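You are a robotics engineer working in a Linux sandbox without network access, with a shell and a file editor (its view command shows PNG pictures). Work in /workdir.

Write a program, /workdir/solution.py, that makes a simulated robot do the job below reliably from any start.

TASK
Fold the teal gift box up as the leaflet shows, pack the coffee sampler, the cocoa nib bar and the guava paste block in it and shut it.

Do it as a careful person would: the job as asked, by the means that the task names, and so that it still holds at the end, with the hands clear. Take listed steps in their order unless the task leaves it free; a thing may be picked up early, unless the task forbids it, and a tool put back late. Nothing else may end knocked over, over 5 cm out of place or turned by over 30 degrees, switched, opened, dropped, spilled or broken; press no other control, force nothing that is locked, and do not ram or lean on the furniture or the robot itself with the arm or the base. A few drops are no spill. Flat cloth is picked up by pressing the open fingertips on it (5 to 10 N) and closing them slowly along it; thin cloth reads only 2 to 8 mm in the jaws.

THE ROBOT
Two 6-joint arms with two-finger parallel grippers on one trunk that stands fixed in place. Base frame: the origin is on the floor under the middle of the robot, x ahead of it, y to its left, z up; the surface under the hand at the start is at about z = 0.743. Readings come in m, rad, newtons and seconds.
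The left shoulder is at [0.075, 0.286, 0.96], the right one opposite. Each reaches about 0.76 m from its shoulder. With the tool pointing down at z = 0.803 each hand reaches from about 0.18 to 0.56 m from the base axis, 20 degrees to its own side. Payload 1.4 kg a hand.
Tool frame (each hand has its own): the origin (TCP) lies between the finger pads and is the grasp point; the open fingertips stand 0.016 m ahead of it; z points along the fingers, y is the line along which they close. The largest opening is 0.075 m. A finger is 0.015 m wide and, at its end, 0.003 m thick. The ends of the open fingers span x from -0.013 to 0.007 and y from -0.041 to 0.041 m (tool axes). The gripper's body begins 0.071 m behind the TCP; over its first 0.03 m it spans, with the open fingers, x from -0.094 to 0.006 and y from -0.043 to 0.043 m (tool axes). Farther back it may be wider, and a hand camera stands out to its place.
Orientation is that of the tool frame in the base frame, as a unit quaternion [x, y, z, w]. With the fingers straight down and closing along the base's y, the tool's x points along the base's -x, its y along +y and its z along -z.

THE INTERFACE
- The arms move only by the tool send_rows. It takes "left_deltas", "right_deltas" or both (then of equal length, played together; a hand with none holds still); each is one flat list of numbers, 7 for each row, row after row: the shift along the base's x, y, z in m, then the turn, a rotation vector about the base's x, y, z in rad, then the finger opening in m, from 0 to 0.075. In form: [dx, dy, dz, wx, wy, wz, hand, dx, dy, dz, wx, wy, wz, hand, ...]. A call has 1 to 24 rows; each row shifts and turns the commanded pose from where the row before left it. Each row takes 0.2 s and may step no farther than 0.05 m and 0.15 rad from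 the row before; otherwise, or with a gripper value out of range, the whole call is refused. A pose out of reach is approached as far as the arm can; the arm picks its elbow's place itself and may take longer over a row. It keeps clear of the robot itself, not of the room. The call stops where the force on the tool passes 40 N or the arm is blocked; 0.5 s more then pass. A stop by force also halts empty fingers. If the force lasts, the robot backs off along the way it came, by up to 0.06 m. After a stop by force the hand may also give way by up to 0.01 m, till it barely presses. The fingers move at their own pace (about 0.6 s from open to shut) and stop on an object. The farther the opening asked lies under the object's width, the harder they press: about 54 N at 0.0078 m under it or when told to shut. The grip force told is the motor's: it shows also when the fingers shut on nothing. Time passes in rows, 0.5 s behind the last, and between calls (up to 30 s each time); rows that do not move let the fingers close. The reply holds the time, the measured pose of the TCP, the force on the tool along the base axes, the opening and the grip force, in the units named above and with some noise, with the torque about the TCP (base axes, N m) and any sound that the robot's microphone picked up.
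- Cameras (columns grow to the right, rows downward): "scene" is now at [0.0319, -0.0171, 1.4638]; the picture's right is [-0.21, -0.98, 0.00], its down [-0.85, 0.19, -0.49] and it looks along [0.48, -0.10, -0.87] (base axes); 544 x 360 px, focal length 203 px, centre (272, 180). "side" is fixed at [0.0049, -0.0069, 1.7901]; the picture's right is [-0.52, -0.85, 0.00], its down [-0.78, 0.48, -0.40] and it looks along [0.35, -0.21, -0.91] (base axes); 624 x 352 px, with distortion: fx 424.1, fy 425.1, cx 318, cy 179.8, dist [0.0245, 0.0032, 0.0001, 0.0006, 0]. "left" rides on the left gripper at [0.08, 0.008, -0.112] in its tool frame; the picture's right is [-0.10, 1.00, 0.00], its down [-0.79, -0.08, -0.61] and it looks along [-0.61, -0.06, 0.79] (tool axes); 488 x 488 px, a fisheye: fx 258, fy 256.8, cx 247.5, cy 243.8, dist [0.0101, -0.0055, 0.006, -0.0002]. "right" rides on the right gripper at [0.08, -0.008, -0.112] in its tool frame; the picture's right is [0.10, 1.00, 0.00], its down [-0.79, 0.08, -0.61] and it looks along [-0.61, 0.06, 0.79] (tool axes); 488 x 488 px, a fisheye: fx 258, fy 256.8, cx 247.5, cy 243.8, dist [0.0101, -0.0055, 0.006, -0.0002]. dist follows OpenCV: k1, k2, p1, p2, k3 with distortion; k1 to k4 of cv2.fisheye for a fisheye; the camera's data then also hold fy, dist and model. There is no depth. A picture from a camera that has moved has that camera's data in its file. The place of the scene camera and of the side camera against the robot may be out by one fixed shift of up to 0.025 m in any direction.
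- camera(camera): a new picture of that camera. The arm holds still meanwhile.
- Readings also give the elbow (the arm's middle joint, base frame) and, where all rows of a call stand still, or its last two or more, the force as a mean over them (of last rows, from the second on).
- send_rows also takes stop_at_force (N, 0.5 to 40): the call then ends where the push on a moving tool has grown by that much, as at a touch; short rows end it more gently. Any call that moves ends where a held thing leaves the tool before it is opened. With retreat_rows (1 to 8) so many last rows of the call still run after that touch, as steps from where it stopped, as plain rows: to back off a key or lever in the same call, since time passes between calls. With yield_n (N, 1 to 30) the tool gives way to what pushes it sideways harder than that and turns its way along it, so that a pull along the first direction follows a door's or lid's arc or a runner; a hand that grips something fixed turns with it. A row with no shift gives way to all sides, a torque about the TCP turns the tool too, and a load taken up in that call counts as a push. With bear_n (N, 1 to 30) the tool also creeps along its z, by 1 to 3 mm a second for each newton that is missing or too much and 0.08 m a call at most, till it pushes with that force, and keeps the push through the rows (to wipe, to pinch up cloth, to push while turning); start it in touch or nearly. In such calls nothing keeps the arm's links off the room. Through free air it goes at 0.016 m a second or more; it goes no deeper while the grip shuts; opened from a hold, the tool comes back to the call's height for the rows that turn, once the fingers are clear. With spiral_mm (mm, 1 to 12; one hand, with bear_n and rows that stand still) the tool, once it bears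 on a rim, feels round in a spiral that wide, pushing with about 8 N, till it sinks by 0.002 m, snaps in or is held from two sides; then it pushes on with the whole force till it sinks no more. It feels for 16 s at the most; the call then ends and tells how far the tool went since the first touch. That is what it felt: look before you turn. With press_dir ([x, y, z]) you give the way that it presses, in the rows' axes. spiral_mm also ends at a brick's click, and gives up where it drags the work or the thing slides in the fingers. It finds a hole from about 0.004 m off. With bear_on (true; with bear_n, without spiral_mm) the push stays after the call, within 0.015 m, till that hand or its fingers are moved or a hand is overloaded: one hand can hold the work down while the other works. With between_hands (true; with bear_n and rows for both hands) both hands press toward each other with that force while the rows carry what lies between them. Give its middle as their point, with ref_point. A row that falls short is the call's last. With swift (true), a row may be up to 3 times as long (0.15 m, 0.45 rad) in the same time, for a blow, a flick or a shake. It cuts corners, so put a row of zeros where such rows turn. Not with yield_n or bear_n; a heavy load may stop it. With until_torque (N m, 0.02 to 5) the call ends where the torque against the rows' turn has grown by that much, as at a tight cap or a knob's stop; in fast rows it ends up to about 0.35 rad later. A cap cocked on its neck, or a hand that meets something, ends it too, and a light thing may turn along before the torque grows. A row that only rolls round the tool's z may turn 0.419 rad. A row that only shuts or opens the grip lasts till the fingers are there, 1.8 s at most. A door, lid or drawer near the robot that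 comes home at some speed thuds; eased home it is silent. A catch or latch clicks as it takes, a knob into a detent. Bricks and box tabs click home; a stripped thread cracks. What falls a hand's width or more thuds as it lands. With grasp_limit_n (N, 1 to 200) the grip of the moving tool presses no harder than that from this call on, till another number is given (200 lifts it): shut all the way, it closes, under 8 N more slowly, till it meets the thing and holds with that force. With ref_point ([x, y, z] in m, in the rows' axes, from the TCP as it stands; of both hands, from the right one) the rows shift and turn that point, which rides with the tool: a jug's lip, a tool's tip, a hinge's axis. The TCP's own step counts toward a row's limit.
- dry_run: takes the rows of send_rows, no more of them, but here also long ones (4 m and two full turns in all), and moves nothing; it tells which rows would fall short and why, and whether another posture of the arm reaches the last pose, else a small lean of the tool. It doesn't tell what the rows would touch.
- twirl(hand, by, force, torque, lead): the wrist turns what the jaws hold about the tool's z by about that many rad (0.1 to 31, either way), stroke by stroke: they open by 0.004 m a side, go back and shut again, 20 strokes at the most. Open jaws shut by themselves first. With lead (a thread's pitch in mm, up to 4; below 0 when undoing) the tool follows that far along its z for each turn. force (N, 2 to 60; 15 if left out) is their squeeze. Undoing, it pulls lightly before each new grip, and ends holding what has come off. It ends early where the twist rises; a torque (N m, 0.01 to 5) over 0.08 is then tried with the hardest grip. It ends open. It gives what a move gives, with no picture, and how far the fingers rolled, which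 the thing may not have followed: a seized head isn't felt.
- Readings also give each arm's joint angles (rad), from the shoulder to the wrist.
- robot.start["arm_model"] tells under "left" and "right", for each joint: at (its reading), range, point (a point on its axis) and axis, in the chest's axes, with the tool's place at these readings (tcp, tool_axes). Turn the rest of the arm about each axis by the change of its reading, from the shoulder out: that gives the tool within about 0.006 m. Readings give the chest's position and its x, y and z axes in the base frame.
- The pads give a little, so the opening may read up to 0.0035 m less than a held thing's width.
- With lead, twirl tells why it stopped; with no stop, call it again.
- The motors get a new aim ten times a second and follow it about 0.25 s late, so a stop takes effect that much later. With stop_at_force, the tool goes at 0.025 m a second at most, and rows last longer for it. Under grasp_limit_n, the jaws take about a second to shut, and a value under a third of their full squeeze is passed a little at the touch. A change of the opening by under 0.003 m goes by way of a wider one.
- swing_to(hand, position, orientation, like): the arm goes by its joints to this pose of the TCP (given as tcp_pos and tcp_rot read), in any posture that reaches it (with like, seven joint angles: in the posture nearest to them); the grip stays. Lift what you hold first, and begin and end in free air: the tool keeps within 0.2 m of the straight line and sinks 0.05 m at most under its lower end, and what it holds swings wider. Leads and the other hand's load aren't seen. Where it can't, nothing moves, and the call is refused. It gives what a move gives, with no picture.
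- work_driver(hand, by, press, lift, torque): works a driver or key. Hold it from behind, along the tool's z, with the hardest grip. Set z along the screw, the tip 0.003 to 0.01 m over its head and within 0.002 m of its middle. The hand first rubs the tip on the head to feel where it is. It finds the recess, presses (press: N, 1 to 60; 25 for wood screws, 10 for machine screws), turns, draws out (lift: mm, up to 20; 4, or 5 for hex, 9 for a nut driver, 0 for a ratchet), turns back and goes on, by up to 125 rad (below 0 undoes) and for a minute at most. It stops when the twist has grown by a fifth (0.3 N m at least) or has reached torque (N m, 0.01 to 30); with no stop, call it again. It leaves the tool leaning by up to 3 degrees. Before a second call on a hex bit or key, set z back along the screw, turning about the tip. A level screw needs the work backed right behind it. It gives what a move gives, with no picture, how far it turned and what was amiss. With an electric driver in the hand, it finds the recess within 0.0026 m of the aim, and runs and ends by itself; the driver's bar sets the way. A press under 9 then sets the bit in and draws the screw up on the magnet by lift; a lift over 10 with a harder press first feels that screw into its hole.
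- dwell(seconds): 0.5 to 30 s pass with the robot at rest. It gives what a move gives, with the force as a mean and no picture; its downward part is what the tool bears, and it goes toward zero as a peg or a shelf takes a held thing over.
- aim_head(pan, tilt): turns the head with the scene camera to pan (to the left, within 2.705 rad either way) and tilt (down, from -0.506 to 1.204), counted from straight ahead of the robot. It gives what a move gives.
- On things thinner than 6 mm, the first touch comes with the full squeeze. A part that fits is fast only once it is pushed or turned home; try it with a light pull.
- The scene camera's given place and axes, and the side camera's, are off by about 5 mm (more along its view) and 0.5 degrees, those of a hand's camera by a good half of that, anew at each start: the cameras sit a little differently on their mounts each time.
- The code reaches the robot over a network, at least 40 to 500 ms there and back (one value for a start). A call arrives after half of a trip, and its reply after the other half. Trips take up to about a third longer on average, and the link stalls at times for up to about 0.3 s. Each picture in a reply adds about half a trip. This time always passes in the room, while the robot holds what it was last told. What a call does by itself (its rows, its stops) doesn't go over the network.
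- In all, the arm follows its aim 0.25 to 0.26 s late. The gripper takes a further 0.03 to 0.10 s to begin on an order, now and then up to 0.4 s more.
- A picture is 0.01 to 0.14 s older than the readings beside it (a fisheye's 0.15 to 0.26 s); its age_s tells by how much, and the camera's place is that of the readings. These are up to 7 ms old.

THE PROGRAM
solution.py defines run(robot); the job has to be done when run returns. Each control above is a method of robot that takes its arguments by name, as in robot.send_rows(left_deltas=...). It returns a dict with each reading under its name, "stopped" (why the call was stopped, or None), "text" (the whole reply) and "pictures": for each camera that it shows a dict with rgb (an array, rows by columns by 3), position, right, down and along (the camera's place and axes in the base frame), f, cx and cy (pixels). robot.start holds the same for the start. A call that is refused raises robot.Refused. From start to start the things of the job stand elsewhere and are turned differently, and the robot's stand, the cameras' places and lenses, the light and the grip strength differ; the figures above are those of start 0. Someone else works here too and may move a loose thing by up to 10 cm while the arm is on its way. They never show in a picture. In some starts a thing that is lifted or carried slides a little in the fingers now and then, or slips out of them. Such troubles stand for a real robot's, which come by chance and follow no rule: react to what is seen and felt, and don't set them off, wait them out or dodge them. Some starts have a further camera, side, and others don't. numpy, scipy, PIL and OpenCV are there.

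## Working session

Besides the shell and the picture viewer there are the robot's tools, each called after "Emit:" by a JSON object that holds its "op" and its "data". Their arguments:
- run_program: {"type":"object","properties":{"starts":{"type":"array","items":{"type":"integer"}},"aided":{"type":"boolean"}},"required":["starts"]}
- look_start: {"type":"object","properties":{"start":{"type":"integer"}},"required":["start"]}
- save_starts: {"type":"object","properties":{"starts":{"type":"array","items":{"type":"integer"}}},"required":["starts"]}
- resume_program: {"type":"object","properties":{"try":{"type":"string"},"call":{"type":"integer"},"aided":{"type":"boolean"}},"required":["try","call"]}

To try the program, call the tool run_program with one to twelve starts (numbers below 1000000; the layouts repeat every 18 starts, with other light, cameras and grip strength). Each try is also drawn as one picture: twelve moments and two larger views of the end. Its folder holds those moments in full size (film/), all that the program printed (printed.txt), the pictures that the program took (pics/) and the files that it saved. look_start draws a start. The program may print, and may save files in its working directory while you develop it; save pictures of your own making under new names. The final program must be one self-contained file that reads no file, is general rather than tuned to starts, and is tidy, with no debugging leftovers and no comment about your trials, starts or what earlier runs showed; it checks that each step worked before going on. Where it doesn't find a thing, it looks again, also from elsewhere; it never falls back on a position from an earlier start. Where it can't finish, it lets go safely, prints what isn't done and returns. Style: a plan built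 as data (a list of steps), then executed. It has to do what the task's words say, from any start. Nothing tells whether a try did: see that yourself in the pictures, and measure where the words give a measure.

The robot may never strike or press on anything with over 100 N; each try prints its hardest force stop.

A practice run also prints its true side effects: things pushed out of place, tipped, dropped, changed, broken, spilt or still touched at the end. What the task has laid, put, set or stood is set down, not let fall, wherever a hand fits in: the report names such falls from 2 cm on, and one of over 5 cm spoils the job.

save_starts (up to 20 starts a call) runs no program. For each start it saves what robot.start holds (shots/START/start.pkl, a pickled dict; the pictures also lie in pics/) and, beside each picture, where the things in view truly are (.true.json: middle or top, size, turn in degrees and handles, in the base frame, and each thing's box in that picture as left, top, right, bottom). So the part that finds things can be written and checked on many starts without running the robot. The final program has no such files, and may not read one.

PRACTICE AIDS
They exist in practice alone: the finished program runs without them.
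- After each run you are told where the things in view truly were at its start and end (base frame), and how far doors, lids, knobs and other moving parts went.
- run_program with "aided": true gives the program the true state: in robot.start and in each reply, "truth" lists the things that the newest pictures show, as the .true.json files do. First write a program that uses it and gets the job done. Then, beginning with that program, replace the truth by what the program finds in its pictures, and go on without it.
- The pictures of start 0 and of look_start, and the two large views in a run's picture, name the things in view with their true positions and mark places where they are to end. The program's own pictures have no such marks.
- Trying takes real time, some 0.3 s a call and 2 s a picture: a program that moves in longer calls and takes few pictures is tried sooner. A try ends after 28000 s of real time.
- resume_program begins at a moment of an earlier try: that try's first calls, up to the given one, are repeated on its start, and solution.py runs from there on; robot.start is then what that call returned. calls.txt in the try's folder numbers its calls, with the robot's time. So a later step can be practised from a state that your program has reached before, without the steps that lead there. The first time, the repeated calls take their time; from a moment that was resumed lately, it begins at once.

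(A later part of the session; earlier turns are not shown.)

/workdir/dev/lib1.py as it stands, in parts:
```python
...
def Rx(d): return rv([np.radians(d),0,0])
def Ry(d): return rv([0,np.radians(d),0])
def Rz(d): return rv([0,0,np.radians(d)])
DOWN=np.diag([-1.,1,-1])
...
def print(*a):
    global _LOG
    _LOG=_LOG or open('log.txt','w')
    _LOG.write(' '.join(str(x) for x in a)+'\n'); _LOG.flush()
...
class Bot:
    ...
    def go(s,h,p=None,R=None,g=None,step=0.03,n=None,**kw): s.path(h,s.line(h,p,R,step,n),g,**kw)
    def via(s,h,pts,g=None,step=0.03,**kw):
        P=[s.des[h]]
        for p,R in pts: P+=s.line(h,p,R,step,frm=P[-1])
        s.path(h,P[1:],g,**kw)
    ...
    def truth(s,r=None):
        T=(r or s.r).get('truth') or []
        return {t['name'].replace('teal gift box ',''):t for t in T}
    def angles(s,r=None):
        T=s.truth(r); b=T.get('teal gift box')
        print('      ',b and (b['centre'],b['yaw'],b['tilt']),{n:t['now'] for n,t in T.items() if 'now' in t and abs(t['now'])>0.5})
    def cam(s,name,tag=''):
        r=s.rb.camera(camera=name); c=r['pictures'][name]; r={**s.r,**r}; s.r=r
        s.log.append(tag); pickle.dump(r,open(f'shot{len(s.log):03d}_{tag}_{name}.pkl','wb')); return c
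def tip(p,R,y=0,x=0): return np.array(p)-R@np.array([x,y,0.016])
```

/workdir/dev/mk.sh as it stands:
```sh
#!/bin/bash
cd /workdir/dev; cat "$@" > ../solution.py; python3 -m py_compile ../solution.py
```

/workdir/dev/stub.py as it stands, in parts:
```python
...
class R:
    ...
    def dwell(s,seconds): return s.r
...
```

Emit:
{"op": "run_program", "data": {"starts": [9], "aided": true}}

```text
start 9: the program ran to its end; ended at 43 s after 23 calls; force stops 0; side effects: giftbox is still touched; picture: runs/011_start9/film.png
truly, at the start (base frame, m): teal gift box middle [0.366, -0.004, 0.744], turned -89.0 degrees; coffee sampler middle [0.4, 0.327, 0.753], turned 143.0 degrees; teal gift box inside top [0.37, -0.004, 0.746], turned -89.0 degrees; cocoa nib bar middle [0.624, 0.332, 0.751], turned 88.0 degrees; guava paste block middle [0.538, -0.268, 0.751], turned -2.0 degrees; teal gift box right front ear middle [0.276, -0.128, 0.744], turned to -0.0 degrees (shut 90.0, open 0.0); teal gift box front wall middle [0.273, -0.006, 0.744], turned to 0.0 degrees (shut 90.0, open 0.0); teal gift box left front ear middle [0.272, 0.117, 0.744], turned to -0.0 degrees (shut 90.0, open 0.0); teal gift box left wall top middle [0.364, 0.163, 0.744], turned to 0.0 degrees (shut 90.0, open 0.0); teal gift box left outer wall middle [0.364, 0.127, 0.744], turned to 0.0 degrees (shut 90.0, open 0.0); teal gift box left inner wall middle [0.363, 0.198, 0.744], turned to 0.0 degrees (shut 90.0, open 0.0); teal gift box right outer wall middle [0.369, -0.135, 0.744], turned to 0.0 degrees (shut 90.0, open 0.0); teal gift box right wall top middle [0.369, -0.171, 0.744], turned to 0.0 degrees (shut 90.0, open 0.0); teal gift box right inner wall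 middle [0.37, -0.206, 0.744], turned to 0.0 degrees (shut 90.0, open 0.0); teal gift box left back ear middle [0.457, 0.12, 0.744], turned to 0.0 degrees (shut 90.0, open 0.0); teal gift box right back ear middle [0.461, -0.125, 0.744], turned to 0.0 degrees (shut 90.0, open 0.0)
truly, at the end (base frame, m): teal gift box middle [0.367, -0.005, 0.744], turned -89.0 degrees; coffee sampler middle [0.4, 0.327, 0.753], turned 143.0 degrees; teal gift box inside top [0.371, -0.005, 0.746], turned -89.0 degrees; cocoa nib bar middle [0.624, 0.332, 0.751], turned 88.0 degrees; guava paste block middle [0.538, -0.268, 0.751], turned -2.0 degrees; teal gift box left outer wall middle [0.365, 0.126, 0.744], turned to 0.0 degrees (shut 90.0, open 0.0); teal gift box left wall top middle [0.365, 0.162, 0.745], turned to -0.0 degrees (shut 90.0, open 0.0); teal gift box left front ear middle [0.273, 0.116, 0.745], turned to 0.0 degrees (shut 90.0, open 0.0); teal gift box left back ear middle [0.458, 0.119, 0.745], turned to 0.0 degrees (shut 90.0, open 0.0); teal gift box left inner wall middle [0.364, 0.197, 0.745], turned to -0.0 degrees (shut 90.0, open 0.0); teal gift box front wall middle [0.274, -0.007, 0.745], turned to 0.3 degrees (shut 90.0, open 0.0); teal gift box back wall middle [0.461, -0.003, 0.744], turned to 0.0 degrees (shut 90.0, open 0.0); teal gift box right outer wall middle [0.369, -0.136, 0.745], turned to 0.1 degrees (shut 90.0, open 0.0); teal gift box right wall top middle [0.37, -0.172, 0.745], turned to 1.1 degrees (shut 90.0, open 0.0); teal gift box right inner wall middle [0.371, -0.207, 0.746], turned to 1.2 degrees (shut 90.0, open 0.0); teal gift box right front ear middle [0.277, -0.129, 0.745], turned to 0.0 degrees (shut 90.0, open 0.0)
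truly, parts that move: teal gift box right front ear turns from 90 (shut) to 0 (open) degrees: -0 at the start, -0 to -0 on the way, 0 at the end; teal gift box front wall turns from 90 (shut) to 0 (open) degrees: 0 at the start, 0 to 0.3 on the way, 0.3 at the end; teal gift box left front ear turns from 90 (shut) to 0 (open) degrees: -0 at the start, -0 to -0 on the way, 0 at the end; teal gift box left wall top turns from 90 (shut) to 0 (open) degrees: 0 at the start, 0 to 0 on the way, -0 at the end; teal gift box left outer wall turns from 90 (shut) to 0 (open) degrees: 0 at the start, 0 to 0 on the way, 0 at the end; teal gift box left inner wall turns from 90 (shut) to 0 (open) degrees: 0 at the start, 0 to 0 on the way, -0 at the end; teal gift box right outer wall turns from 90 (shut) to 0 (open) degrees: 0 at the start, 0 to 0.1 on the way, 0.1 at the end; teal gift box right wall top turns from 90 (shut) to 0 (open) degrees: 0 at the start, 0 to 1.1 on the way, 1.1 at the end
```

```bash
cd /workdir/dev; d=$(ls -d ../runs/* | tail -1); cut -c1-300 $d/log.txt; python3 v.py - 4 0.8
```

```text
t=2 r [ 0.36 -0.25  0.88] err [ 0.2 -0.3  1.1] [-0.3  0.2 -0.1] F [-6.9, 2.0, -0.6] 
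t=5 l [0.446 0.079 0.808] err [-2.9  1.  -1.1] [0.4 0.5 0.2] F [-8.7, 2.5, 1.0] 
t=7 l [0.446 0.079 0.755] err [-1.1 -0.3 10.8] [-0.4  0.1 -0. ] F [-6.7, 2.2, 9.8] 
t=9 r [ 0.45  -0.143  0.809] err [-0.2  1.2  0.1] [ 0.  -0.1  0.3] F [-0.9, -1.1, 0.2] 
t=11 r [ 0.45  -0.143  0.767] err [-1.4  0.7  2.6] [-0.1  0.  -0.1] F [0.1, -0.5, 3.0] 
t=13 r [ 0.45  -0.119  0.767] err [ -0.9 -12.9   2.6] [-1.8  0.3 -0.6] F [-0.9, -4.7, 1.8] 
t=17 r [ 0.45  -0.119  0.795] err [ -3.4  -5.1 -10.7] [-1.3  0.9  0.1] F [0.3, -0.7, -3.3] 
       ([0.368, -0.005, 0.745], -89.0, 0) {'right back ear': 1.2}
t=18 r [ 0.45  -0.112  0.798] err [-3.  -4.3 -9.8] [-1.1  0.9  0.1] F [-6.0, -2.4, -0.9] 
       ([0.368, -0.005, 0.745], -89.0, 0) {'right back ear': 1.2}
t=20 r [ 0.45  -0.105  0.808] err [ -3.6  -4.9 -11.3] [-1.1  1.   0. ] F [0.0, -1.9, -3.2] 
       ([0.368, -0.005, 0.745], -89.0, 0) {'right back ear': 1.2}
t=21 r [ 0.45  -0.094  0.817] err [-2.3 -3.5 -9.5] [-0.9  0.9  0.1] F [-1.6, -1.5, -2.0] 
       ([0.368, -0.005, 0.745], -89.0, 0) {'right back ear': 1.2}
t=22 l [0.361 0.078 0.808] err [ 0.2  2.9 -0.8] [ 0.3  0.1 -0.1] F [5.9, -1.8, -2.5] 
t=24 l [0.361 0.078 0.755] err [-0.6  1.1 10.9] [0.2 0.3 0.1] F [-1.9, 3.7, 15.3] 
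t=26 r [ 0.367 -0.227  0.809] err [-2.  -0.4  1.3] [-0.3  0.3 -0.4] F [8.0, -0.5, -2.1] 
t=28 r [ 0.367 -0.227  0.767] err [-1.3 -1.1  2.2] [ 0.1  0.2 -0.1] F [1.5, 0.0, 3.8] 
t=30 r [ 0.366 -0.203  0.767] err [ -0.1 -13.1   1.6] [-2.7  0.2 -0.1] F [-0.7, -4.6, 2.3] 
t=34 r [ 0.366 -0.203  0.795] err [-3.7 -4.  -6.5] [-0.9  0.8  0.3] F [-0.7, -0.5, -3.3] 
       ([0.367, -0.005, 0.744], -89.0, 0) {'right inner wall': 1.2, 'right wall top': 1.1}
t=38 r [ 0.366 -0.181  0.843] err [-2.7 -3.7 -5.1] [-0.7  0.7  0.2] F [0.0, -0.8, -3.2] 
       ([0.367, -0.005, 0.744], -89.0, 0) {'right inner wall': 1.2, 'right wall top': 1.1}
t=40 r [ 0.366 -0.161  0.868] err [-2.2 -4.2 -5.2] [-0.6  0.8  0.2] F [0.8, -0.9, -2.5] 
       ([0.367, -0.005, 0.744], -89.0, 0) {'right wall top': 1.1, 'right inner wall': 1.2}
t=43 r [ 0.365 -0.125  0.891] err [-2.4 -2.7 -5. ] [0.  0.9 0.2] F [0.6, -1.1, -2.9] 
       ([0.367, -0.005, 0.744], -89.0, 0) {'right wall top': 1.1, 'right inner wall': 1.2}
```

View /workdir/pics/a.png

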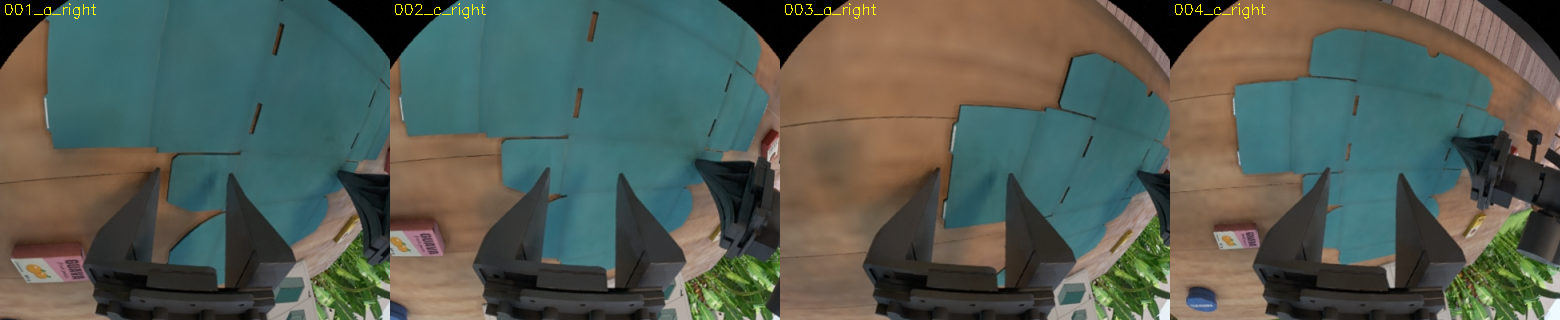

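```bash
cd /workdir/dev; cat > e6.py <<'E'
def run(robot):
    b=Bot(robot)
    def frame():
        t=b.truth()['teal gift box']; B=Rz(t['yaw']); c=np.array(t['centre']); c[2]=0.7445
        return B,lambda *p: c+B@np.array(p)
    B,W=frame()
    Rl=Rz(-60)@Ry(-30)@DOWN
    R=B@Rz(90)@Rx(22)@DOWN
    b.go('right',[0.36,-0.25,0.88],R,0.05)
    y,hx,L,nm=0.085,0.095,0.055,'right back ear'
    b.go('left',tip(W(-0.075,y,0.05),Rl),Rl,0)
    b.go('left',tip(W(-0.075,y,-0.008),Rl),step=0.01)
    ang=lambda: b.truth().get(nm,{'now':-9})['now']
    for lean,pre in ((12,0.03),(30,0.03),(52,0.025),(8,0.045)):
        print('TRIAL',lean,pre)
        B,W=frame(); R=B@Rz(90)@Rx(lean)@DOWN
        def T(x,z): return tip(W(hx-x,y,z),R,-0.025,-0.003)
        b.via('right',[(T(-L-0.006,0.03),R)])
        b.go('right',T(-L-0.006,-0.002),R,step=0.008); b.cam('right','a')
        b.go('right',T(-L+pre,-0.002),R,step=0.006,comp=0)
        top=0
        for z in (0.008,0.014,0.02,0.026,0.034,0.042,0.05):
            a=np.arcsin(max(0,z-0.012)/L)
            b.go('right',T(-L*np.cos(a)+pre*np.cos(a),z-pre*np.sin(a)*0.3),R,step=0.004,comp=0); b.angles()
            if ang()<top-1: break
            top=max(top,ang())
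        if ang()>15: break
    else: return
    b.cam('right','c')
    b.go('right',T(-L-0.02,0.04),R,step=0.01); b.angles(); b.cam('right','d')
    b.go('right',T(-L-0.02,0.004),R,step=0.01); b.angles()
    for x,z in ((-0.035,0.004),(-0.025,0.025),(0.0,0.04),(-0.03,0.04),(0.02,0.04),(-0.02,0.04),(0.03,0.04),(0.04,0.025),(0.045,0.012),(0.03,0.05),(-0.01,0.06)):
        b.go('right',T(x,z),R,step=0.012); b.angles()
    b.cam('right','e')
    b.r=robot.dwell(seconds=3); b.angles()
E
./mk.sh lib1.py e6.py; python3 stub.py 9
```

```text
ok 62.10000000000003
```

Emit:
{"op": "run_program", "data": {"starts": [9], "aided": true}}

```text
start 9: the program ran to its end; ended at 61 s after 48 calls; force stops 1, the hardest at 40 N; side effects: giftbox back is still touched; picture: runs/012_start9/film.png
truly, at the start (base frame, m): teal gift box middle [0.366, -0.004, 0.744], turned -89.0 degrees; coffee sampler middle [0.4, 0.327, 0.753], turned 143.0 degrees; teal gift box inside top [0.37, -0.004, 0.746], turned -89.0 degrees; cocoa nib bar middle [0.624, 0.332, 0.751], turned 88.0 degrees; guava paste block middle [0.538, -0.268, 0.751], turned -2.0 degrees; teal gift box right front ear middle [0.276, -0.128, 0.744], turned to -0.0 degrees (shut 90.0, open 0.0); teal gift box front wall middle [0.273, -0.006, 0.744], turned to 0.0 degrees (shut 90.0, open 0.0); teal gift box left front ear middle [0.272, 0.117, 0.744], turned to -0.0 degrees (shut 90.0, open 0.0); teal gift box left wall top middle [0.364, 0.163, 0.744], turned to 0.0 degrees (shut 90.0, open 0.0); teal gift box left outer wall middle [0.364, 0.127, 0.744], turned to 0.0 degrees (shut 90.0, open 0.0); teal gift box left inner wall middle [0.363, 0.198, 0.744], turned to 0.0 degrees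 (shut 90.0, open 0.0); teal gift box right outer wall middle [0.369, -0.135, 0.744], turned to 0.0 degrees (shut 90.0, open 0.0); teal gift box right wall top middle [0.369, -0.171, 0.744], turned to 0.0 degrees (shut 90.0, open 0.0); teal gift box right inner wall middle [0.37, -0.206, 0.744], turned to 0.0 degrees (shut 90.0, open 0.0); teal gift box left back ear middle [0.457, 0.12, 0.744], turned to 0.0 degrees (shut 90.0, open 0.0); teal gift box right back ear middle [0.461, -0.125, 0.744], turned to 0.0 degrees (shut 90.0, open 0.0)
truly, at the end (base frame, m): teal gift box middle [0.369, 0.019, 0.745], turned -87.0 degrees; coffee sampler middle [0.4, 0.327, 0.753], turned 143.0 degrees; teal gift box inside top [0.373, 0.019, 0.746], turned -87.0 degrees; cocoa nib bar middle [0.624, 0.332, 0.751], turned 88.0 degrees; guava paste block middle [0.538, -0.268, 0.751], turned -2.0 degrees; teal gift box left back ear middle [0.456, 0.145, 0.745], turned to 1.0 degrees (shut 90.0, open 0.0); teal gift box right back ear middle [0.467, -0.081, 0.771], turned to 71.1 degrees (shut 90.0, open 0.0); teal gift box back wall middle [0.463, 0.023, 0.744], turned to -0.0 degrees (shut 90.0, open 0.0); teal gift box left outer wall middle [0.363, 0.149, 0.745], turned to 0.1 degrees (shut 90.0, open 0.0); teal gift box right outer wall middle [0.376, -0.112, 0.745], turned to -0.0 degrees (shut 90.0, open 0.0); teal gift box left lid wing middle [0.551, 0.139, 0.745], turned to 1.2 degrees (shut 90.0, open 0.0); teal gift box right wall top middle [0.377, -0.148, 0.745], turned to 0.0 degrees (shut 90.0, open 0.0); teal gift box lid middle [0.556, 0.028, 0.744], turned to 0.0 degrees (shut 90.0, open 0.0); teal gift box left wall top middle [0.361, 0.185, 0.745], turned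 to 0.0 degrees (shut 90.0, open 0.0); teal gift box right inner wall middle [0.379, -0.183, 0.745], turned to 0.0 degrees (shut 90.0, open 0.0); teal gift box right lid wing middle [0.562, -0.083, 0.745], turned to 0.0 degrees (shut 90.0, open 0.0)
truly, parts that move: teal gift box right front ear turns from 90 (shut) to 0 (open) degrees: -0 at the start, -0 to -0 on the way, -0 at the end; teal gift box front wall turns from 90 (shut) to 0 (open) degrees: 0 at the start, 0 to 0 on the way, 0 at the end; teal gift box left front ear turns from 90 (shut) to 0 (open) degrees: -0 at the start, -0 to -0 on the way, 0 at the end; teal gift box left wall top turns from 90 (shut) to 0 (open) degrees: 0 at the start, 0 to 0 on the way, 0 at the end; teal gift box left outer wall turns from 90 (shut) to 0 (open) degrees: 0 at the start, 0 to 0.9 on the way, 0.1 at the end; teal gift box left inner wall turns from 90 (shut) to 0 (open) degrees: 0 at the start, 0 to 0 on the way, -0 at the end; teal gift box right outer wall turns from 90 (shut) to 0 (open) degrees: 0 at the start, -0.3 to 0 on the way, -0 at the end; teal gift box right wall top turns from 90 (shut) to 0 (open) degrees: 0 at the start, 0 to 0 on the way, 0 at the end
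```

```bash
cd /workdir/dev; d=$(ls -d ../runs/* | tail -1); cut -c1-300 $d/log.txt; python3 v.py - 4 0.8
```

```text
t=2 r [ 0.36 -0.25  0.88] err [ 0.2 -0.3  1.3] [-0.1  0.1 -0.3] F [1.2, 0.8, 0.1] 
t=5 l [0.446 0.079 0.808] err [-2.4  0.8 -0.5] [0.2 0.6 0.1] F [-8.4, 2.4, 1.0] 
t=7 l [0.446 0.079 0.75 ] err [-0.9 -0.  15.5] [-0.4  0.1 -0. ] F [-3.2, 2.0, 11.7] 
TRIAL 12 0.03
t=9 r [ 0.452 -0.138  0.795] err [0.9 1.  0.6] [ 0.1 -0.1  0.4] F [-9.5, -2.2, 0.9] 
t=10 r [ 0.452 -0.138  0.763] err [-1.3  1.1  1.8] [-0.1  0.1  0.2] F [0.8, -0.4, 0.9] 
t=13 r [ 0.452 -0.102  0.763] err [  1.1 -23.8   0.8] [-3.6 -0.1 -0.5] F [-6.0, -6.8, 2.0] 
t=14 r [ 0.452 -0.102  0.773] err [  1.  -23.9  -8.3] [-3.7  0.1 -0.4] F [-1.0, -5.0, -0.9] 
       ([0.368, -0.005, 0.745], -89.0, 0) {'right back ear': 0.6}
t=15 r [ 0.452 -0.102  0.779] err [  1.  -23.7 -10.7] [-4.   0.4 -0.4] F [0.1, -4.7, -1.3] 
       ([0.368, -0.005, 0.745], -89.0, 0) {'right back ear': 3.6}
t=16 r [ 0.452 -0.102  0.784] err [ -5.4  -8.7 -11.7] [-2.   1.3  0.8] F [-0.3, -1.1, -3.2] 
       ([0.368, -0.005, 0.745], -89.0, 0) {'right back ear': 1.1}
TRIAL 30 0.03
t=17 r [ 0.452 -0.146  0.801] err [-1.9 -0.4 -3.4] [-0.5  0.7 -0.3] F [6.7, 0.6, -2.4] 
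t=19 r [ 0.452 -0.146  0.769] err [-1.1 -0.   3.7] [ 0.1 -0.  -0.1] F [-3.6, -1.2, 4.8] 
t=21 r [ 0.452 -0.11   0.769] err [ -0.3 -24.5   2.9] [-3.5  0.7 -1.5] F [-10.0, -8.2, 6.1] 
t=22 r [ 0.452 -0.11   0.779] err [ -0.  -24.5  -6.3] [-3.8  0.6 -1.4] F [-3.9, -7.0, -1.1] 
       ([0.368, -0.005, 0.745], -89.0, 0) {'right back ear': 0.7}
t=23 r [ 0.452 -0.11   0.785] err [  0.2 -24.6 -11.3] [-3.8  0.6 -1.4] F [-2.7, -7.1, -0.3] 
       ([0.368, -0.005, 0.745], -89.0, 0) {'right back ear': 1.3}
t=24 r [ 0.452 -0.11   0.79 ] err [  0.3 -24.6 -14. ] [-4.1  0.7 -1.3] F [-1.9, -5.5, -1.0] 
       ([0.368, -0.005, 0.745], -89.0, 0) {'right back ear': 3.4}
t=25 r [ 0.452 -0.109  0.795] err [  0.3 -25.2 -17.2] [-4.1  0.9 -1.2] F [1.6, -5.1, -2.6] 
       ([0.368, -0.005, 0.745], -89.0, 0) {'right back ear': 4.9}
t=26 r [ 0.452 -0.108  0.801] err [  0.2 -25.4 -17.6] [-4.4  0.8 -1. ] F [0.8, -6.0, -2.4] 
       ([0.368, -0.005, 0.745], -89.0, 0) {'right back ear': 11.3}
t=27 r [ 0.452 -0.106  0.808] err [ -4.8  -5.1 -12. ] [-1.5  1.1  0.5] F [6.1, 0.7, -4.5] 
       ([0.368, -0.005, 0.745], -89.0, 0) {}
TRIAL 52 0.025
t=28 r [ 0.453 -0.157  0.804] err [ 0.6 -1.6 -1.9] [-0.3  0.4  0.1] F [-6.9, 2.3, 1.2] 
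t=30 r [ 0.453 -0.157  0.772] err [-1.  -1.   5.9] [ 0.1  0.4 -0. ] F [-7.8, 0.0, 5.3] 
t=32 r [ 0.452 -0.126  0.772] err [  5.  -22.8   6.5] [-1.3  1.8 -2.9] F [3.9, -11.5, 5.5] 
t=33 r [ 0.452 -0.126  0.782] err [  4.8 -22.2  -3. ] [-2.1  1.4 -2.9] F [4.6, -9.9, 1.9] 
       ([0.368, -0.005, 0.745], -89.0, 0) {}
t=34 r [ 0.452 -0.126  0.788] err [  4.8 -22.2  -8.4] [-2.4  1.3 -2.8] F [5.9, -8.4, -0.3] 
       ([0.368, -0.005, 0.745], -89.0, 0) {}
t=35 r [ 0.452 -0.125  0.793] err [  4.9 -21.8 -13.3] [-3.3  1.1 -2.5] F [6.2, -8.7, -2.5] 
       ([0.368, -0.005, 0.745], -89.0, 0) {}
t=36 r [ 0.452 -0.125  0.798] err [  5.2 -21.9 -14.5] [-3.5  0.5 -2.4] F [6.1, -6.8, -2.9] 
       ([0.369, -0.005, 0.745], -89.0, 0) {'right back ear': 3.9}
t=37 r [ 0.452 -0.123  0.805] err [  5.2 -22.3 -14.9] [-3.8  0.2 -2.2] F [5.0, -7.5, -2.5] 
       ([0.369, -0.005, 0.745], -89.0, 0) {'right back ear': 10.6}
t=38 r [ 0.452 -0.121  0.812] err [  5.  -22.9 -15.1] [-3.8 -0.  -2. ] F [4.1, -8.1, -0.7] 
       ([0.369, -0.005, 0.745], -89.0, 0) {'right back ear': 17.8}
t=39 r [ 0.452 -0.117  0.819] err [  5.2 -22.5 -13.9] [-3.7 -0.2 -2. ] F [7.3, -8.5, -1.5] 
       ([0.369, -0.005, 0.745], -89.0, 0) {'right back ear': 26.7}
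t=41 r [ 0.453 -0.171  0.814] err [-0.2 -1.7 -1.8] [-0.7  0.1  0.1] F [-9.6, 3.0, 2.3] 
       ([0.369, -0.005, 0.745], -89.0, 0) {'right back ear': 8.5}
t=42 r [ 0.453 -0.171  0.778] err [-1.5 -1.8  0.3] [-0.6  0.4  0.1] F [2.5, -1.1, 1.7] 
       ([0.369, -0.005, 0.745], -89.0, 0) {'right back ear': 8.5}
t=44 r [ 0.452 -0.131  0.778] err [  2.7 -24.3   1. ] [-0.9  0.3 -0.8] F [-2.0, 0.4, 0.9] ['stops so far: 1, the hardest at 40 N', 'stopped in row 4 (right hand): the force on the tool passed its limit at 40 N (the readings are from after the stop); the commanded pose is now the measured one']
       ([0.369, -0.005, 0.745], -89.0, 0) {'right back ear': 8.5}
t=45 r [ 0.452 -0.121  0.799] err [  1.7 -10.4  -3.6] [-1.1  0.2 -1.2] F [4.1, -4.1, -2.1] ['stops so far: 1, the hardest at 40 N']
       ([0.37, -0.005, 0.745], -89.0, 0) {'right back ear': 29.2}
t=46 r [ 0.452 -0.096  0.814] err [ 1.6 -6.6 -7.1] [-1.8 -0.4 -0.7] F [7.5, -2.5, -3.6] ['stops so far: 1, the hardest at 40 N']
       ([0.371, -0.005, 0.745], -88.0, 0) {'right back ear': 69.1}
t=48 r [ 0.452 -0.126  0.814] err [ 2.  -2.9 -2. ] [-0.8 -0.1 -0.4] F [-7.1, 1.3, 1.3] ['stops so far: 1, the hardest at 40 N']
       ([0.371, -0.004, 0.746], -88.0, 1) {'left back ear': 1.4, 'right back ear': 44.1, 'left outer wall': 0.9, 'left lid wing': 1.4}
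t=49 r [ 0.451 -0.076  0.814] err [-1.2 -6.3 -6.9] [-0.8  0.4 -0.8] F [5.7, -2.5, -1.6] ['stops so far: 1, the hardest at 40 N']
       ([0.369, 0.014, 0.745], -88.0, 0) {'right back ear': 72.8, 'left back ear': 1.1, 'left lid wing': 1.2}
t=51 r [ 0.452 -0.116  0.814] err [ 1.1 -0.1 -3.4] [-0.2 -0.1 -0.4] F [-5.8, -0.2, 0.9] ['stops so far: 1, the hardest at 40 N']
       ([0.369, 0.014, 0.745], -88.0, 0) {'right back ear': 40.5, 'left back ear': 1.1, 'left lid wing': 1.2}
t=52 r [ 0.451 -0.066  0.814] err [-1.6 -6.9 -5. ] [-0.8  0.5 -0.4] F [-4.8, -2.8, 1.1] ['stops so far: 1, the hardest at 40 N']
       ([0.369, 0.017, 0.745], -87.0, 0) {'right back ear': 83.2, 'left back ear': 1.0, 'left lid wing': 1.2}
t=53 r [ 0.451 -0.056  0.799] err [ 1.3 -5.4  3.8] [-0.3 -0.1 -0.8] F [-1.9, -1.1, 3.4] ['stops so far: 1, the hardest at 40 N']
       ([0.37, 0.018, 0.745], -87.0, 0) {'right back ear': 106.6, 'left back ear': 1.0, 'left lid wing': 1.2}
t=54 r [ 0.451 -0.051  0.786] err [ 1.7 -2.5  6.6] [ 0.1  0.2 -0.6] F [2.3, -1.0, 2.4] ['stops so far: 1, the hardest at 40 N']
       ([0.37, 0.018, 0.745], -87.0, 0) {'right back ear': 141.3, 'left back ear': 1.0, 'left lid wing': 1.2}
t=56 r [ 0.451 -0.066  0.824] err [ 1.7 -2.1 -2.9] [-0.   0.  -0.5] F [4.2, 1.7, -4.1] ['stops so far: 1, the hardest at 40 N']
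       ([0.369, 0.019, 0.745], -87.0, 0) {'right back ear': 94.3, 'left back ear': 1.0, 'left lid wing': 1.2}
t=57 r [ 0.452 -0.106  0.834] err [ 0.2 -2.3 -3.2] [-0.2  0.3 -0.5] F [-5.2, 2.0, -0.6] ['stops so far: 1, the hardest at 40 N']
       ([0.369, 0.019, 0.745], -87.0, 0) {'left back ear': 1.0, 'right back ear': 71.1, 'left lid wing': 1.2}
       ([0.369, 0.019, 0.745], -87.0, 0) {'left back ear': 1.0, 'right back ear': 71.1, 'left lid wing': 1.2}
```

```bash
cd /workdir; ls; ls dev runs start0 start0/pics pics; cat dev/lib1.py; cat dev/e6.py; cat dev/cam.py; cat dev/v.py; cat dev/stub.py; cat dev/mk.sh
```

```text
__pycache__
dev
geo.py
pics
runs
shots
solution.py
start0
summ.py
dev:
cam.py
e1.py
e2.py
e3.py
e4.py
e5.py
e6.py
fr.py
kin.py
lib0.py
lib1.py
mk.sh
stub.py
v.py

pics:
a.png
b.png
m0.png
m1.png

runs:
002_start0
003_start0
004_start9
005_start9
006_start9
007_start6
008_start4
009_start4
010_start9
011_start9
012_start9

start0:
pics

start0/pics:
000_left.json
000_left.png
000_right.json
000_right.png
000_scene.json
000_scene.png
000_side.json
000_side.png
import numpy as np, pickle, time, os
from scipy.spatial.transform import Rotation as Rot
np.set_printoptions(precision=4,suppress=True,linewidth=200)
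def rv(w): return Rot.from_rotvec(w).as_matrix()
def lg(R): return Rot.from_matrix(R).as_rotvec()
def Rx(d): return rv([np.radians(d),0,0])
def Ry(d): return rv([0,np.radians(d),0])
def Rz(d): return rv([0,0,np.radians(d)])
DOWN=np.diag([-1.,1,-1])
RNG=np.array([[-2.58,3.02],[-1.535,2.059],[0.035,3.054],[-1.535,1.535],[0.035,3.106],[-2.059,2.059]])
L1,L2,A2,L3=0.264,np.hypot(0.245,0.06),np.arctan2(0.06,0.245),0.0741
OFF=np.array([0.044,0,0.1663])
def _ry(a): c,s=np.cos(a),np.sin(a); return np.array([[c,0,s],[0,1,0],[-s,0,c]])
def _rz(a): c,s=np.cos(a),np.sin(a); return np.array([[c,-s,0],[s,c,0],[0,0,1]])
def _rx(a): c,s=np.cos(a),np.sin(a); return np.array([[1,0,0],[0,c,-s],[0,s,c]])
T0=np.array([[0,0,1.],[0,1,0],[-1,0,0]])
def fk(h,q,full=False):
    sg=1 if h=='right' else -1; b=np.array([0.06,-0.3*sg,0.96])
    R1=_rz(sg*q[0]); S=b+R1@[0.02,0,0]; R2=R1@_ry(q[1]); E=S+R2@[0,0,L1]
    R3=R2@_ry(q[2]-np.pi/2); J=E+R3@[0.245,0,0.06]; R4=R3@_ry(q[3]); W=J+R4@[L3,0,0]
    R5=R4@_rz(-sg*(q[4]-np.pi/2)); R=R5@_rx(sg*q[5])@T0; p=W+R@OFF
    if full: return p,R,np.array([b,S,E,J,W,W]),np.array([[0,0,sg],R1[:,1],R1[:,1],R1[:,1],-sg*R4[:,2],sg*R5[:,0]])
    return p,R
def ik(h,p,R):
    sg=1 if h=='right' else -1; W=p-R@OFF-[0.06,-0.3*sg,0.96]
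    a=np.arctan2(W[1],W[0]); R1=_rz(a); z=R1.T@R[:,2]
    q5=np.arcsin(np.clip(z[1],-1,1)); ph=np.arctan2(-z[2],z[0]); ph=ph+2*np.pi*(ph<-1.5)
    u=np.hypot(W[0],W[1])-0.02-L3*np.cos(ph); v=W[2]+L3*np.sin(ph)
    c=(u*u+v*v-L1*L1-L2*L2)/(2*L1*L2); e=np.arccos(np.clip(c,-1,1))
    q2=np.arctan2(u,v)-np.arctan2(L2*np.sin(e),L1+L2*np.cos(e)); q3=e+A2
    X=(R1@_ry(ph)@_rz(q5)).T@R@T0.T
    q=np.array([sg*a,q2,q3,ph-q2-q3+np.pi/2,np.pi/2-sg*q5,sg*np.arctan2(X[2,1],X[1,1])])
    return q,min((q-RNG[:,0]).min(),(RNG[:,1]-q).min(),(1-c)*3)
DEAD=np.array([4,12,9,7,7,4])*1e-3
_LOG=None
def print(*a):
    global _LOG
    _LOG=_LOG or open('log.txt','w')
    _LOG.write(' '.join(str(x) for x in a)+'\n'); _LOG.flush()
HANDS=('left','right')
class Bot:
    def __init__(s,robot):
        s.rb=robot; s.r=dict(robot.start); s.cmd={}; s.des={}; s.off={}; s.g={}; s.log=[]; s.rec=[]
        for h in HANDS:
            s.cmd[h]=s.des[h]=s.meas(h); s.off[h]=np.zeros(6); s.g[h]=float(np.clip(s.r[h+'_grip_width'],0,0.075))
        s.t0=time.time()
    def meas(s,h): return np.array(s.r[h+'_tcp_pos']),Rot.from_quat(s.r[h+'_tcp_rot']).as_matrix()
    def rows(s,h,poses,g,comp=1):
        p,R=s.cmd[h]; out=[]; q0=ik(h,*s.des[h])[0]
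        for P in poses:
            q,m=ik(h,*P)
            if m<0.02: raise RuntimeError(f'{h} out of reach {P[0]} {q} {m}')
            s.off[h]=np.clip(s.off[h]+10*(q-q0),-DEAD*comp,DEAD*comp); q0=q
            p1,R1=fk(h,q+s.off[h])
            out+=list(p1-p)+list(lg(R1@R.T))+[g]; p,R=p1,R1
        s.cmd[h]=(p,R); s.des[h]=poses[-1]; s.g[h]=g
        return [float(x) for x in out]
    def line(s,h,p=None,R=None,step=0.03,n=None,frm=None):
        p0,R0=frm or s.des[h]; p=p0 if p is None else np.array(p,float); R=R0 if R is None else R
        w=lg(R@R0.T); n=n or int(max(np.linalg.norm(p-p0)/step,np.linalg.norm(w)/0.09))+1
        return [(p0+(p-p0)*k/n,rv(w*k/n)@R0) for k in range(1,n+1)]
    def go(s,h,p=None,R=None,g=None,step=0.03,n=None,**kw): s.path(h,s.line(h,p,R,step,n),g,**kw)
    def via(s,h,pts,g=None,step=0.03,**kw):
        P=[s.des[h]]
        for p,R in pts: P+=s.line(h,p,R,step,frm=P[-1])
        s.path(h,P[1:],g,**kw)
    def path(s,h,P,g=None,comp=1,**kw):
        g=s.g[h] if g is None else g
        for i in range(0,len(P),24):
            s.r=s.rb.send_rows(**{h+'_deltas':s.rows(h,P[i:i+24],g,comp)},**kw)
            note=s.show(h); s.rec.append((h,dict(s.cmd),dict(s.des),{k:v for k,v in s.r.items() if k not in('pictures','text')})); pickle.dump(s.rec,open('rec.pkl','wb'))
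            if s.r['stopped'] or 'out of reach' in s.r['text']:
                s.cmd[h]=s.des[h]=s.meas(h); break
    def show(s,h):
        p,R=s.meas(h)
        note=[l[:260] for l in s.r['text'].split('\n') if not l.startswith(('time','left_','right_','chest','head','left joints','right joints'))]
        print(f"t={s.r['time']:.0f}",h[0],s.des[h][0].round(3),'err',np.round((p-s.des[h][0])*1000,1),np.round(np.degrees(lg(R@s.des[h][1].T)),1),'F',s.r[h+'_force'],note or '')
    def truth(s,r=None):
        T=(r or s.r).get('truth') or []
        return {t['name'].replace('teal gift box ',''):t for t in T}
    def angles(s,r=None):
        T=s.truth(r); b=T.get('teal gift box')
        print('      ',b and (b['centre'],b['yaw'],b['tilt']),{n:t['now'] for n,t in T.items() if 'now' in t and abs(t['now'])>0.5})
    def cam(s,name,tag=''):
        r=s.rb.camera(camera=name); c=r['pictures'][name]; r={**s.r,**r}; s.r=r
        s.log.append(tag); pickle.dump(r,open(f'shot{len(s.log):03d}_{tag}_{name}.pkl','wb')); return c
def tip(p,R,y=0,x=0): return np.array(p)-R@np.array([x,y,0.016])
def run(robot):
    b=Bot(robot)
    def frame():
        t=b.truth()['teal gift box']; B=Rz(t['yaw']); c=np.array(t['centre']); c[2]=0.7445
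        return B,lambda *p: c+B@np.array(p)
    B,W=frame()
    Rl=Rz(-60)@Ry(-30)@DOWN
    R=B@Rz(90)@Rx(22)@DOWN
    b.go('right',[0.36,-0.25,0.88],R,0.05)
    y,hx,L,nm=0.085,0.095,0.055,'right back ear'
    b.go('left',tip(W(-0.075,y,0.05),Rl),Rl,0)
    b.go('left',tip(W(-0.075,y,-0.008),Rl),step=0.01)
    ang=lambda: b.truth().get(nm,{'now':-9})['now']
    for lean,pre in ((12,0.03),(30,0.03),(52,0.025),(8,0.045)):
        print('TRIAL',lean,pre)
        B,W=frame(); R=B@Rz(90)@Rx(lean)@DOWN
        def T(x,z): return tip(W(hx-x,y,z),R,-0.025,-0.003)
        b.via('right',[(T(-L-0.006,0.03),R)])
        b.go('right',T(-L-0.006,-0.002),R,step=0.008); b.cam('right','a')
        b.go('right',T(-L+pre,-0.002),R,step=0.006,comp=0)
        top=0
        for z in (0.008,0.014,0.02,0.026,0.034,0.042,0.05):
            a=np.arcsin(max(0,z-0.012)/L)
            b.go('right',T(-L*np.cos(a)+pre*np.cos(a),z-pre*np.sin(a)*0.3),R,step=0.004,comp=0); b.angles()
            if ang()<top-1: break
            top=max(top,ang())
        if ang()>15: break
    else: return
    b.cam('right','c')
    b.go('right',T(-L-0.02,0.04),R,step=0.01); b.angles(); b.cam('right','d')
    b.go('right',T(-L-0.02,0.004),R,step=0.01); b.angles()
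    for x,z in ((-0.035,0.004),(-0.025,0.025),(0.0,0.04),(-0.03,0.04),(0.02,0.04),(-0.02,0.04),(0.03,0.04),(0.04,0.025),(0.045,0.012),(0.03,0.05),(-0.01,0.06)):
        b.go('right',T(x,z),R,step=0.012); b.angles()
    b.cam('right','e')
    b.r=robot.dwell(seconds=3); b.angles()
import numpy as np, cv2, json
def load(path):
    d=json.load(open(path+'.json')); d['rgb']=cv2.imread(path+'.png')[...,::-1].copy(); return d
def Rc(c): return np.array([c['right'],c['down'],c['along']],float).T
def proj(c,P,R=None,t=None):
    R=Rc(c) if R is None else R; t=np.array(c['position']) if t is None else t
    q=(np.asarray(P,float)-t)@R
    f=c['f']; fy=c.get('fy',f); m=c.get('model')
    if m=='fisheye':
        r=np.hypot(q[...,0],q[...,1])+1e-12; th=np.arctan2(r,q[...,2]); k=c['dist']; t2=th*th
        s=th*(1+t2*(k[0]+t2*(k[1]+t2*(k[2]+t2*k[3]))))/r
        x,y=q[...,0]*s,q[...,1]*s
    else:
        x,y=q[...,0]/q[...,2],q[...,1]/q[...,2]
        if m=='radial':
            k1,k2,p1,p2,k3=c['dist']; r2=x*x+y*y; s=1+r2*(k1+r2*(k2+r2*k3))
            x,y=x*s+2*p1*x*y+p2*(r2+2*x*x),y*s+p1*(r2+2*y*y)+2*p2*x*y
    return np.stack([f*x+c['cx'],fy*y+c['cy']],-1)
def top(c,x0,x1,y0,y1,z,res=0.002):
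    xs=np.arange(x1,x0,-res); ys=np.arange(y1,y0,-res)
    X,Y=np.meshgrid(xs,ys,indexing='ij'); uv=proj(c,np.stack([X,Y,X*0+z],-1)).astype(np.float32)
    return cv2.remap(c['rgb'],uv[...,0],uv[...,1],cv2.INTER_CUBIC)
import sys,glob,pickle,cv2,numpy as np
def lastrun(): return sorted(glob.glob('/workdir/runs/*'),key=lambda p:int(p.split('/')[-1].split('_')[0]))[-1]
def mont(ims,cols,w=None):
    H=max(i.shape[0] for i in ims);W=max(i.shape[1] for i in ims)
    ims=[cv2.copyMakeBorder(i,0,H-i.shape[0],0,W-i.shape[1],0) for i in ims]
    while len(ims)%cols: ims.append(np.zeros_like(ims[0]))
    return np.vstack([np.hstack(ims[i:i+cols]) for i in range(0,len(ims),cols)])
if __name__=='__main__':
    d=lastrun() if sys.argv[1]=='-' else glob.glob('/workdir/runs/'+sys.argv[1]+'*')[0]
    fs=sorted(glob.glob(d+'/shot*.pkl')); cols=int(sys.argv[2]); sc=float(sys.argv[3])
    sel=sys.argv[4:]
    if sel:
        out=[]
        for a in sel:
            if a[0].isdigit():
                lo,hi=(a.split('-')+[a])[:2]; out+=[f for f in fs if int(lo)<=int(f.split('shot')[-1][:3])<=int(hi)]
            else: out+=[f for f in fs if a in f.split('/')[-1]]
        fs=out
    ims=[]
    for f in fs:
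        r=pickle.load(open(f,'rb')); n,c=list(r['pictures'].items())[0]; im=c['rgb']
        if n in('left','right'): im=im[:400]
        im=(255*(im/255.)**0.8).astype(np.uint8)
        k=sc*488/im.shape[1]
        im=cv2.resize(im,None,fx=k,fy=k,interpolation=cv2.INTER_CUBIC if k>1 else cv2.INTER_AREA)
        cv2.putText(im,f.split('/')[-1][4:-4],(3,14),0,0.5,(255,255,0),1); ims.append(im)
    cv2.imwrite('/workdir/pics/a.png',mont(ims,cols)[...,::-1])
import sys,pickle,json,glob,os,runpy,numpy as np
from scipy.spatial.transform import Rotation as Rot
s=int(sys.argv[1]); st=pickle.load(open(f'/workdir/shots/{s}/start.pkl','rb'))
th={}
for f in glob.glob(f'/workdir/shots/{s}/pics/*.true.json'):
    for t in json.load(open(f))['things']: th.setdefault(t['name'],t)
st['truth']=list(th.values())
class R:
    Refused=RuntimeError
    start=st
    def __init__(s): s.r=dict(st); s.r['text']=''
    def send_rows(s,**k):
        s.r=dict(s.r)
        for h in('left','right'):
            if h+'_deltas' in k:
                D=np.reshape(k[h+'_deltas'],(-1,7)); p=np.array(s.r[h+'_tcp_pos']); q=Rot.from_quat(s.r[h+'_tcp_rot'])
                assert len(D)<=24
                for d in D:
                    assert np.linalg.norm(d[:3])<=.05 and np.linalg.norm(d[3:6])<=.15,d
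                    p=p+d[:3]; q=Rot.from_rotvec(d[3:6])*q
                s.r[h+'_tcp_pos']=list(p); s.r[h+'_tcp_rot']=list(q.as_quat()); s.r['time']+=.2*len(D)+.7
        return s.r
    def camera(s,camera): return {'pictures':{camera:st['pictures'][camera]}}
    def dwell(s,seconds): return s.r
    def aim_head(s,**k): return s.r
    def dry_run(s,**k): return {'text':''}
os.makedirs('/tmp/stub',exist_ok=True); os.chdir('/tmp/stub'); r=R()
runpy.run_path('/workdir/solution.py')['run'](r); print('ok',r.r['time'])
#!/bin/bash
cd /workdir/dev; cat "$@" > ../solution.py; python3 -m py_compile ../solution.py
```

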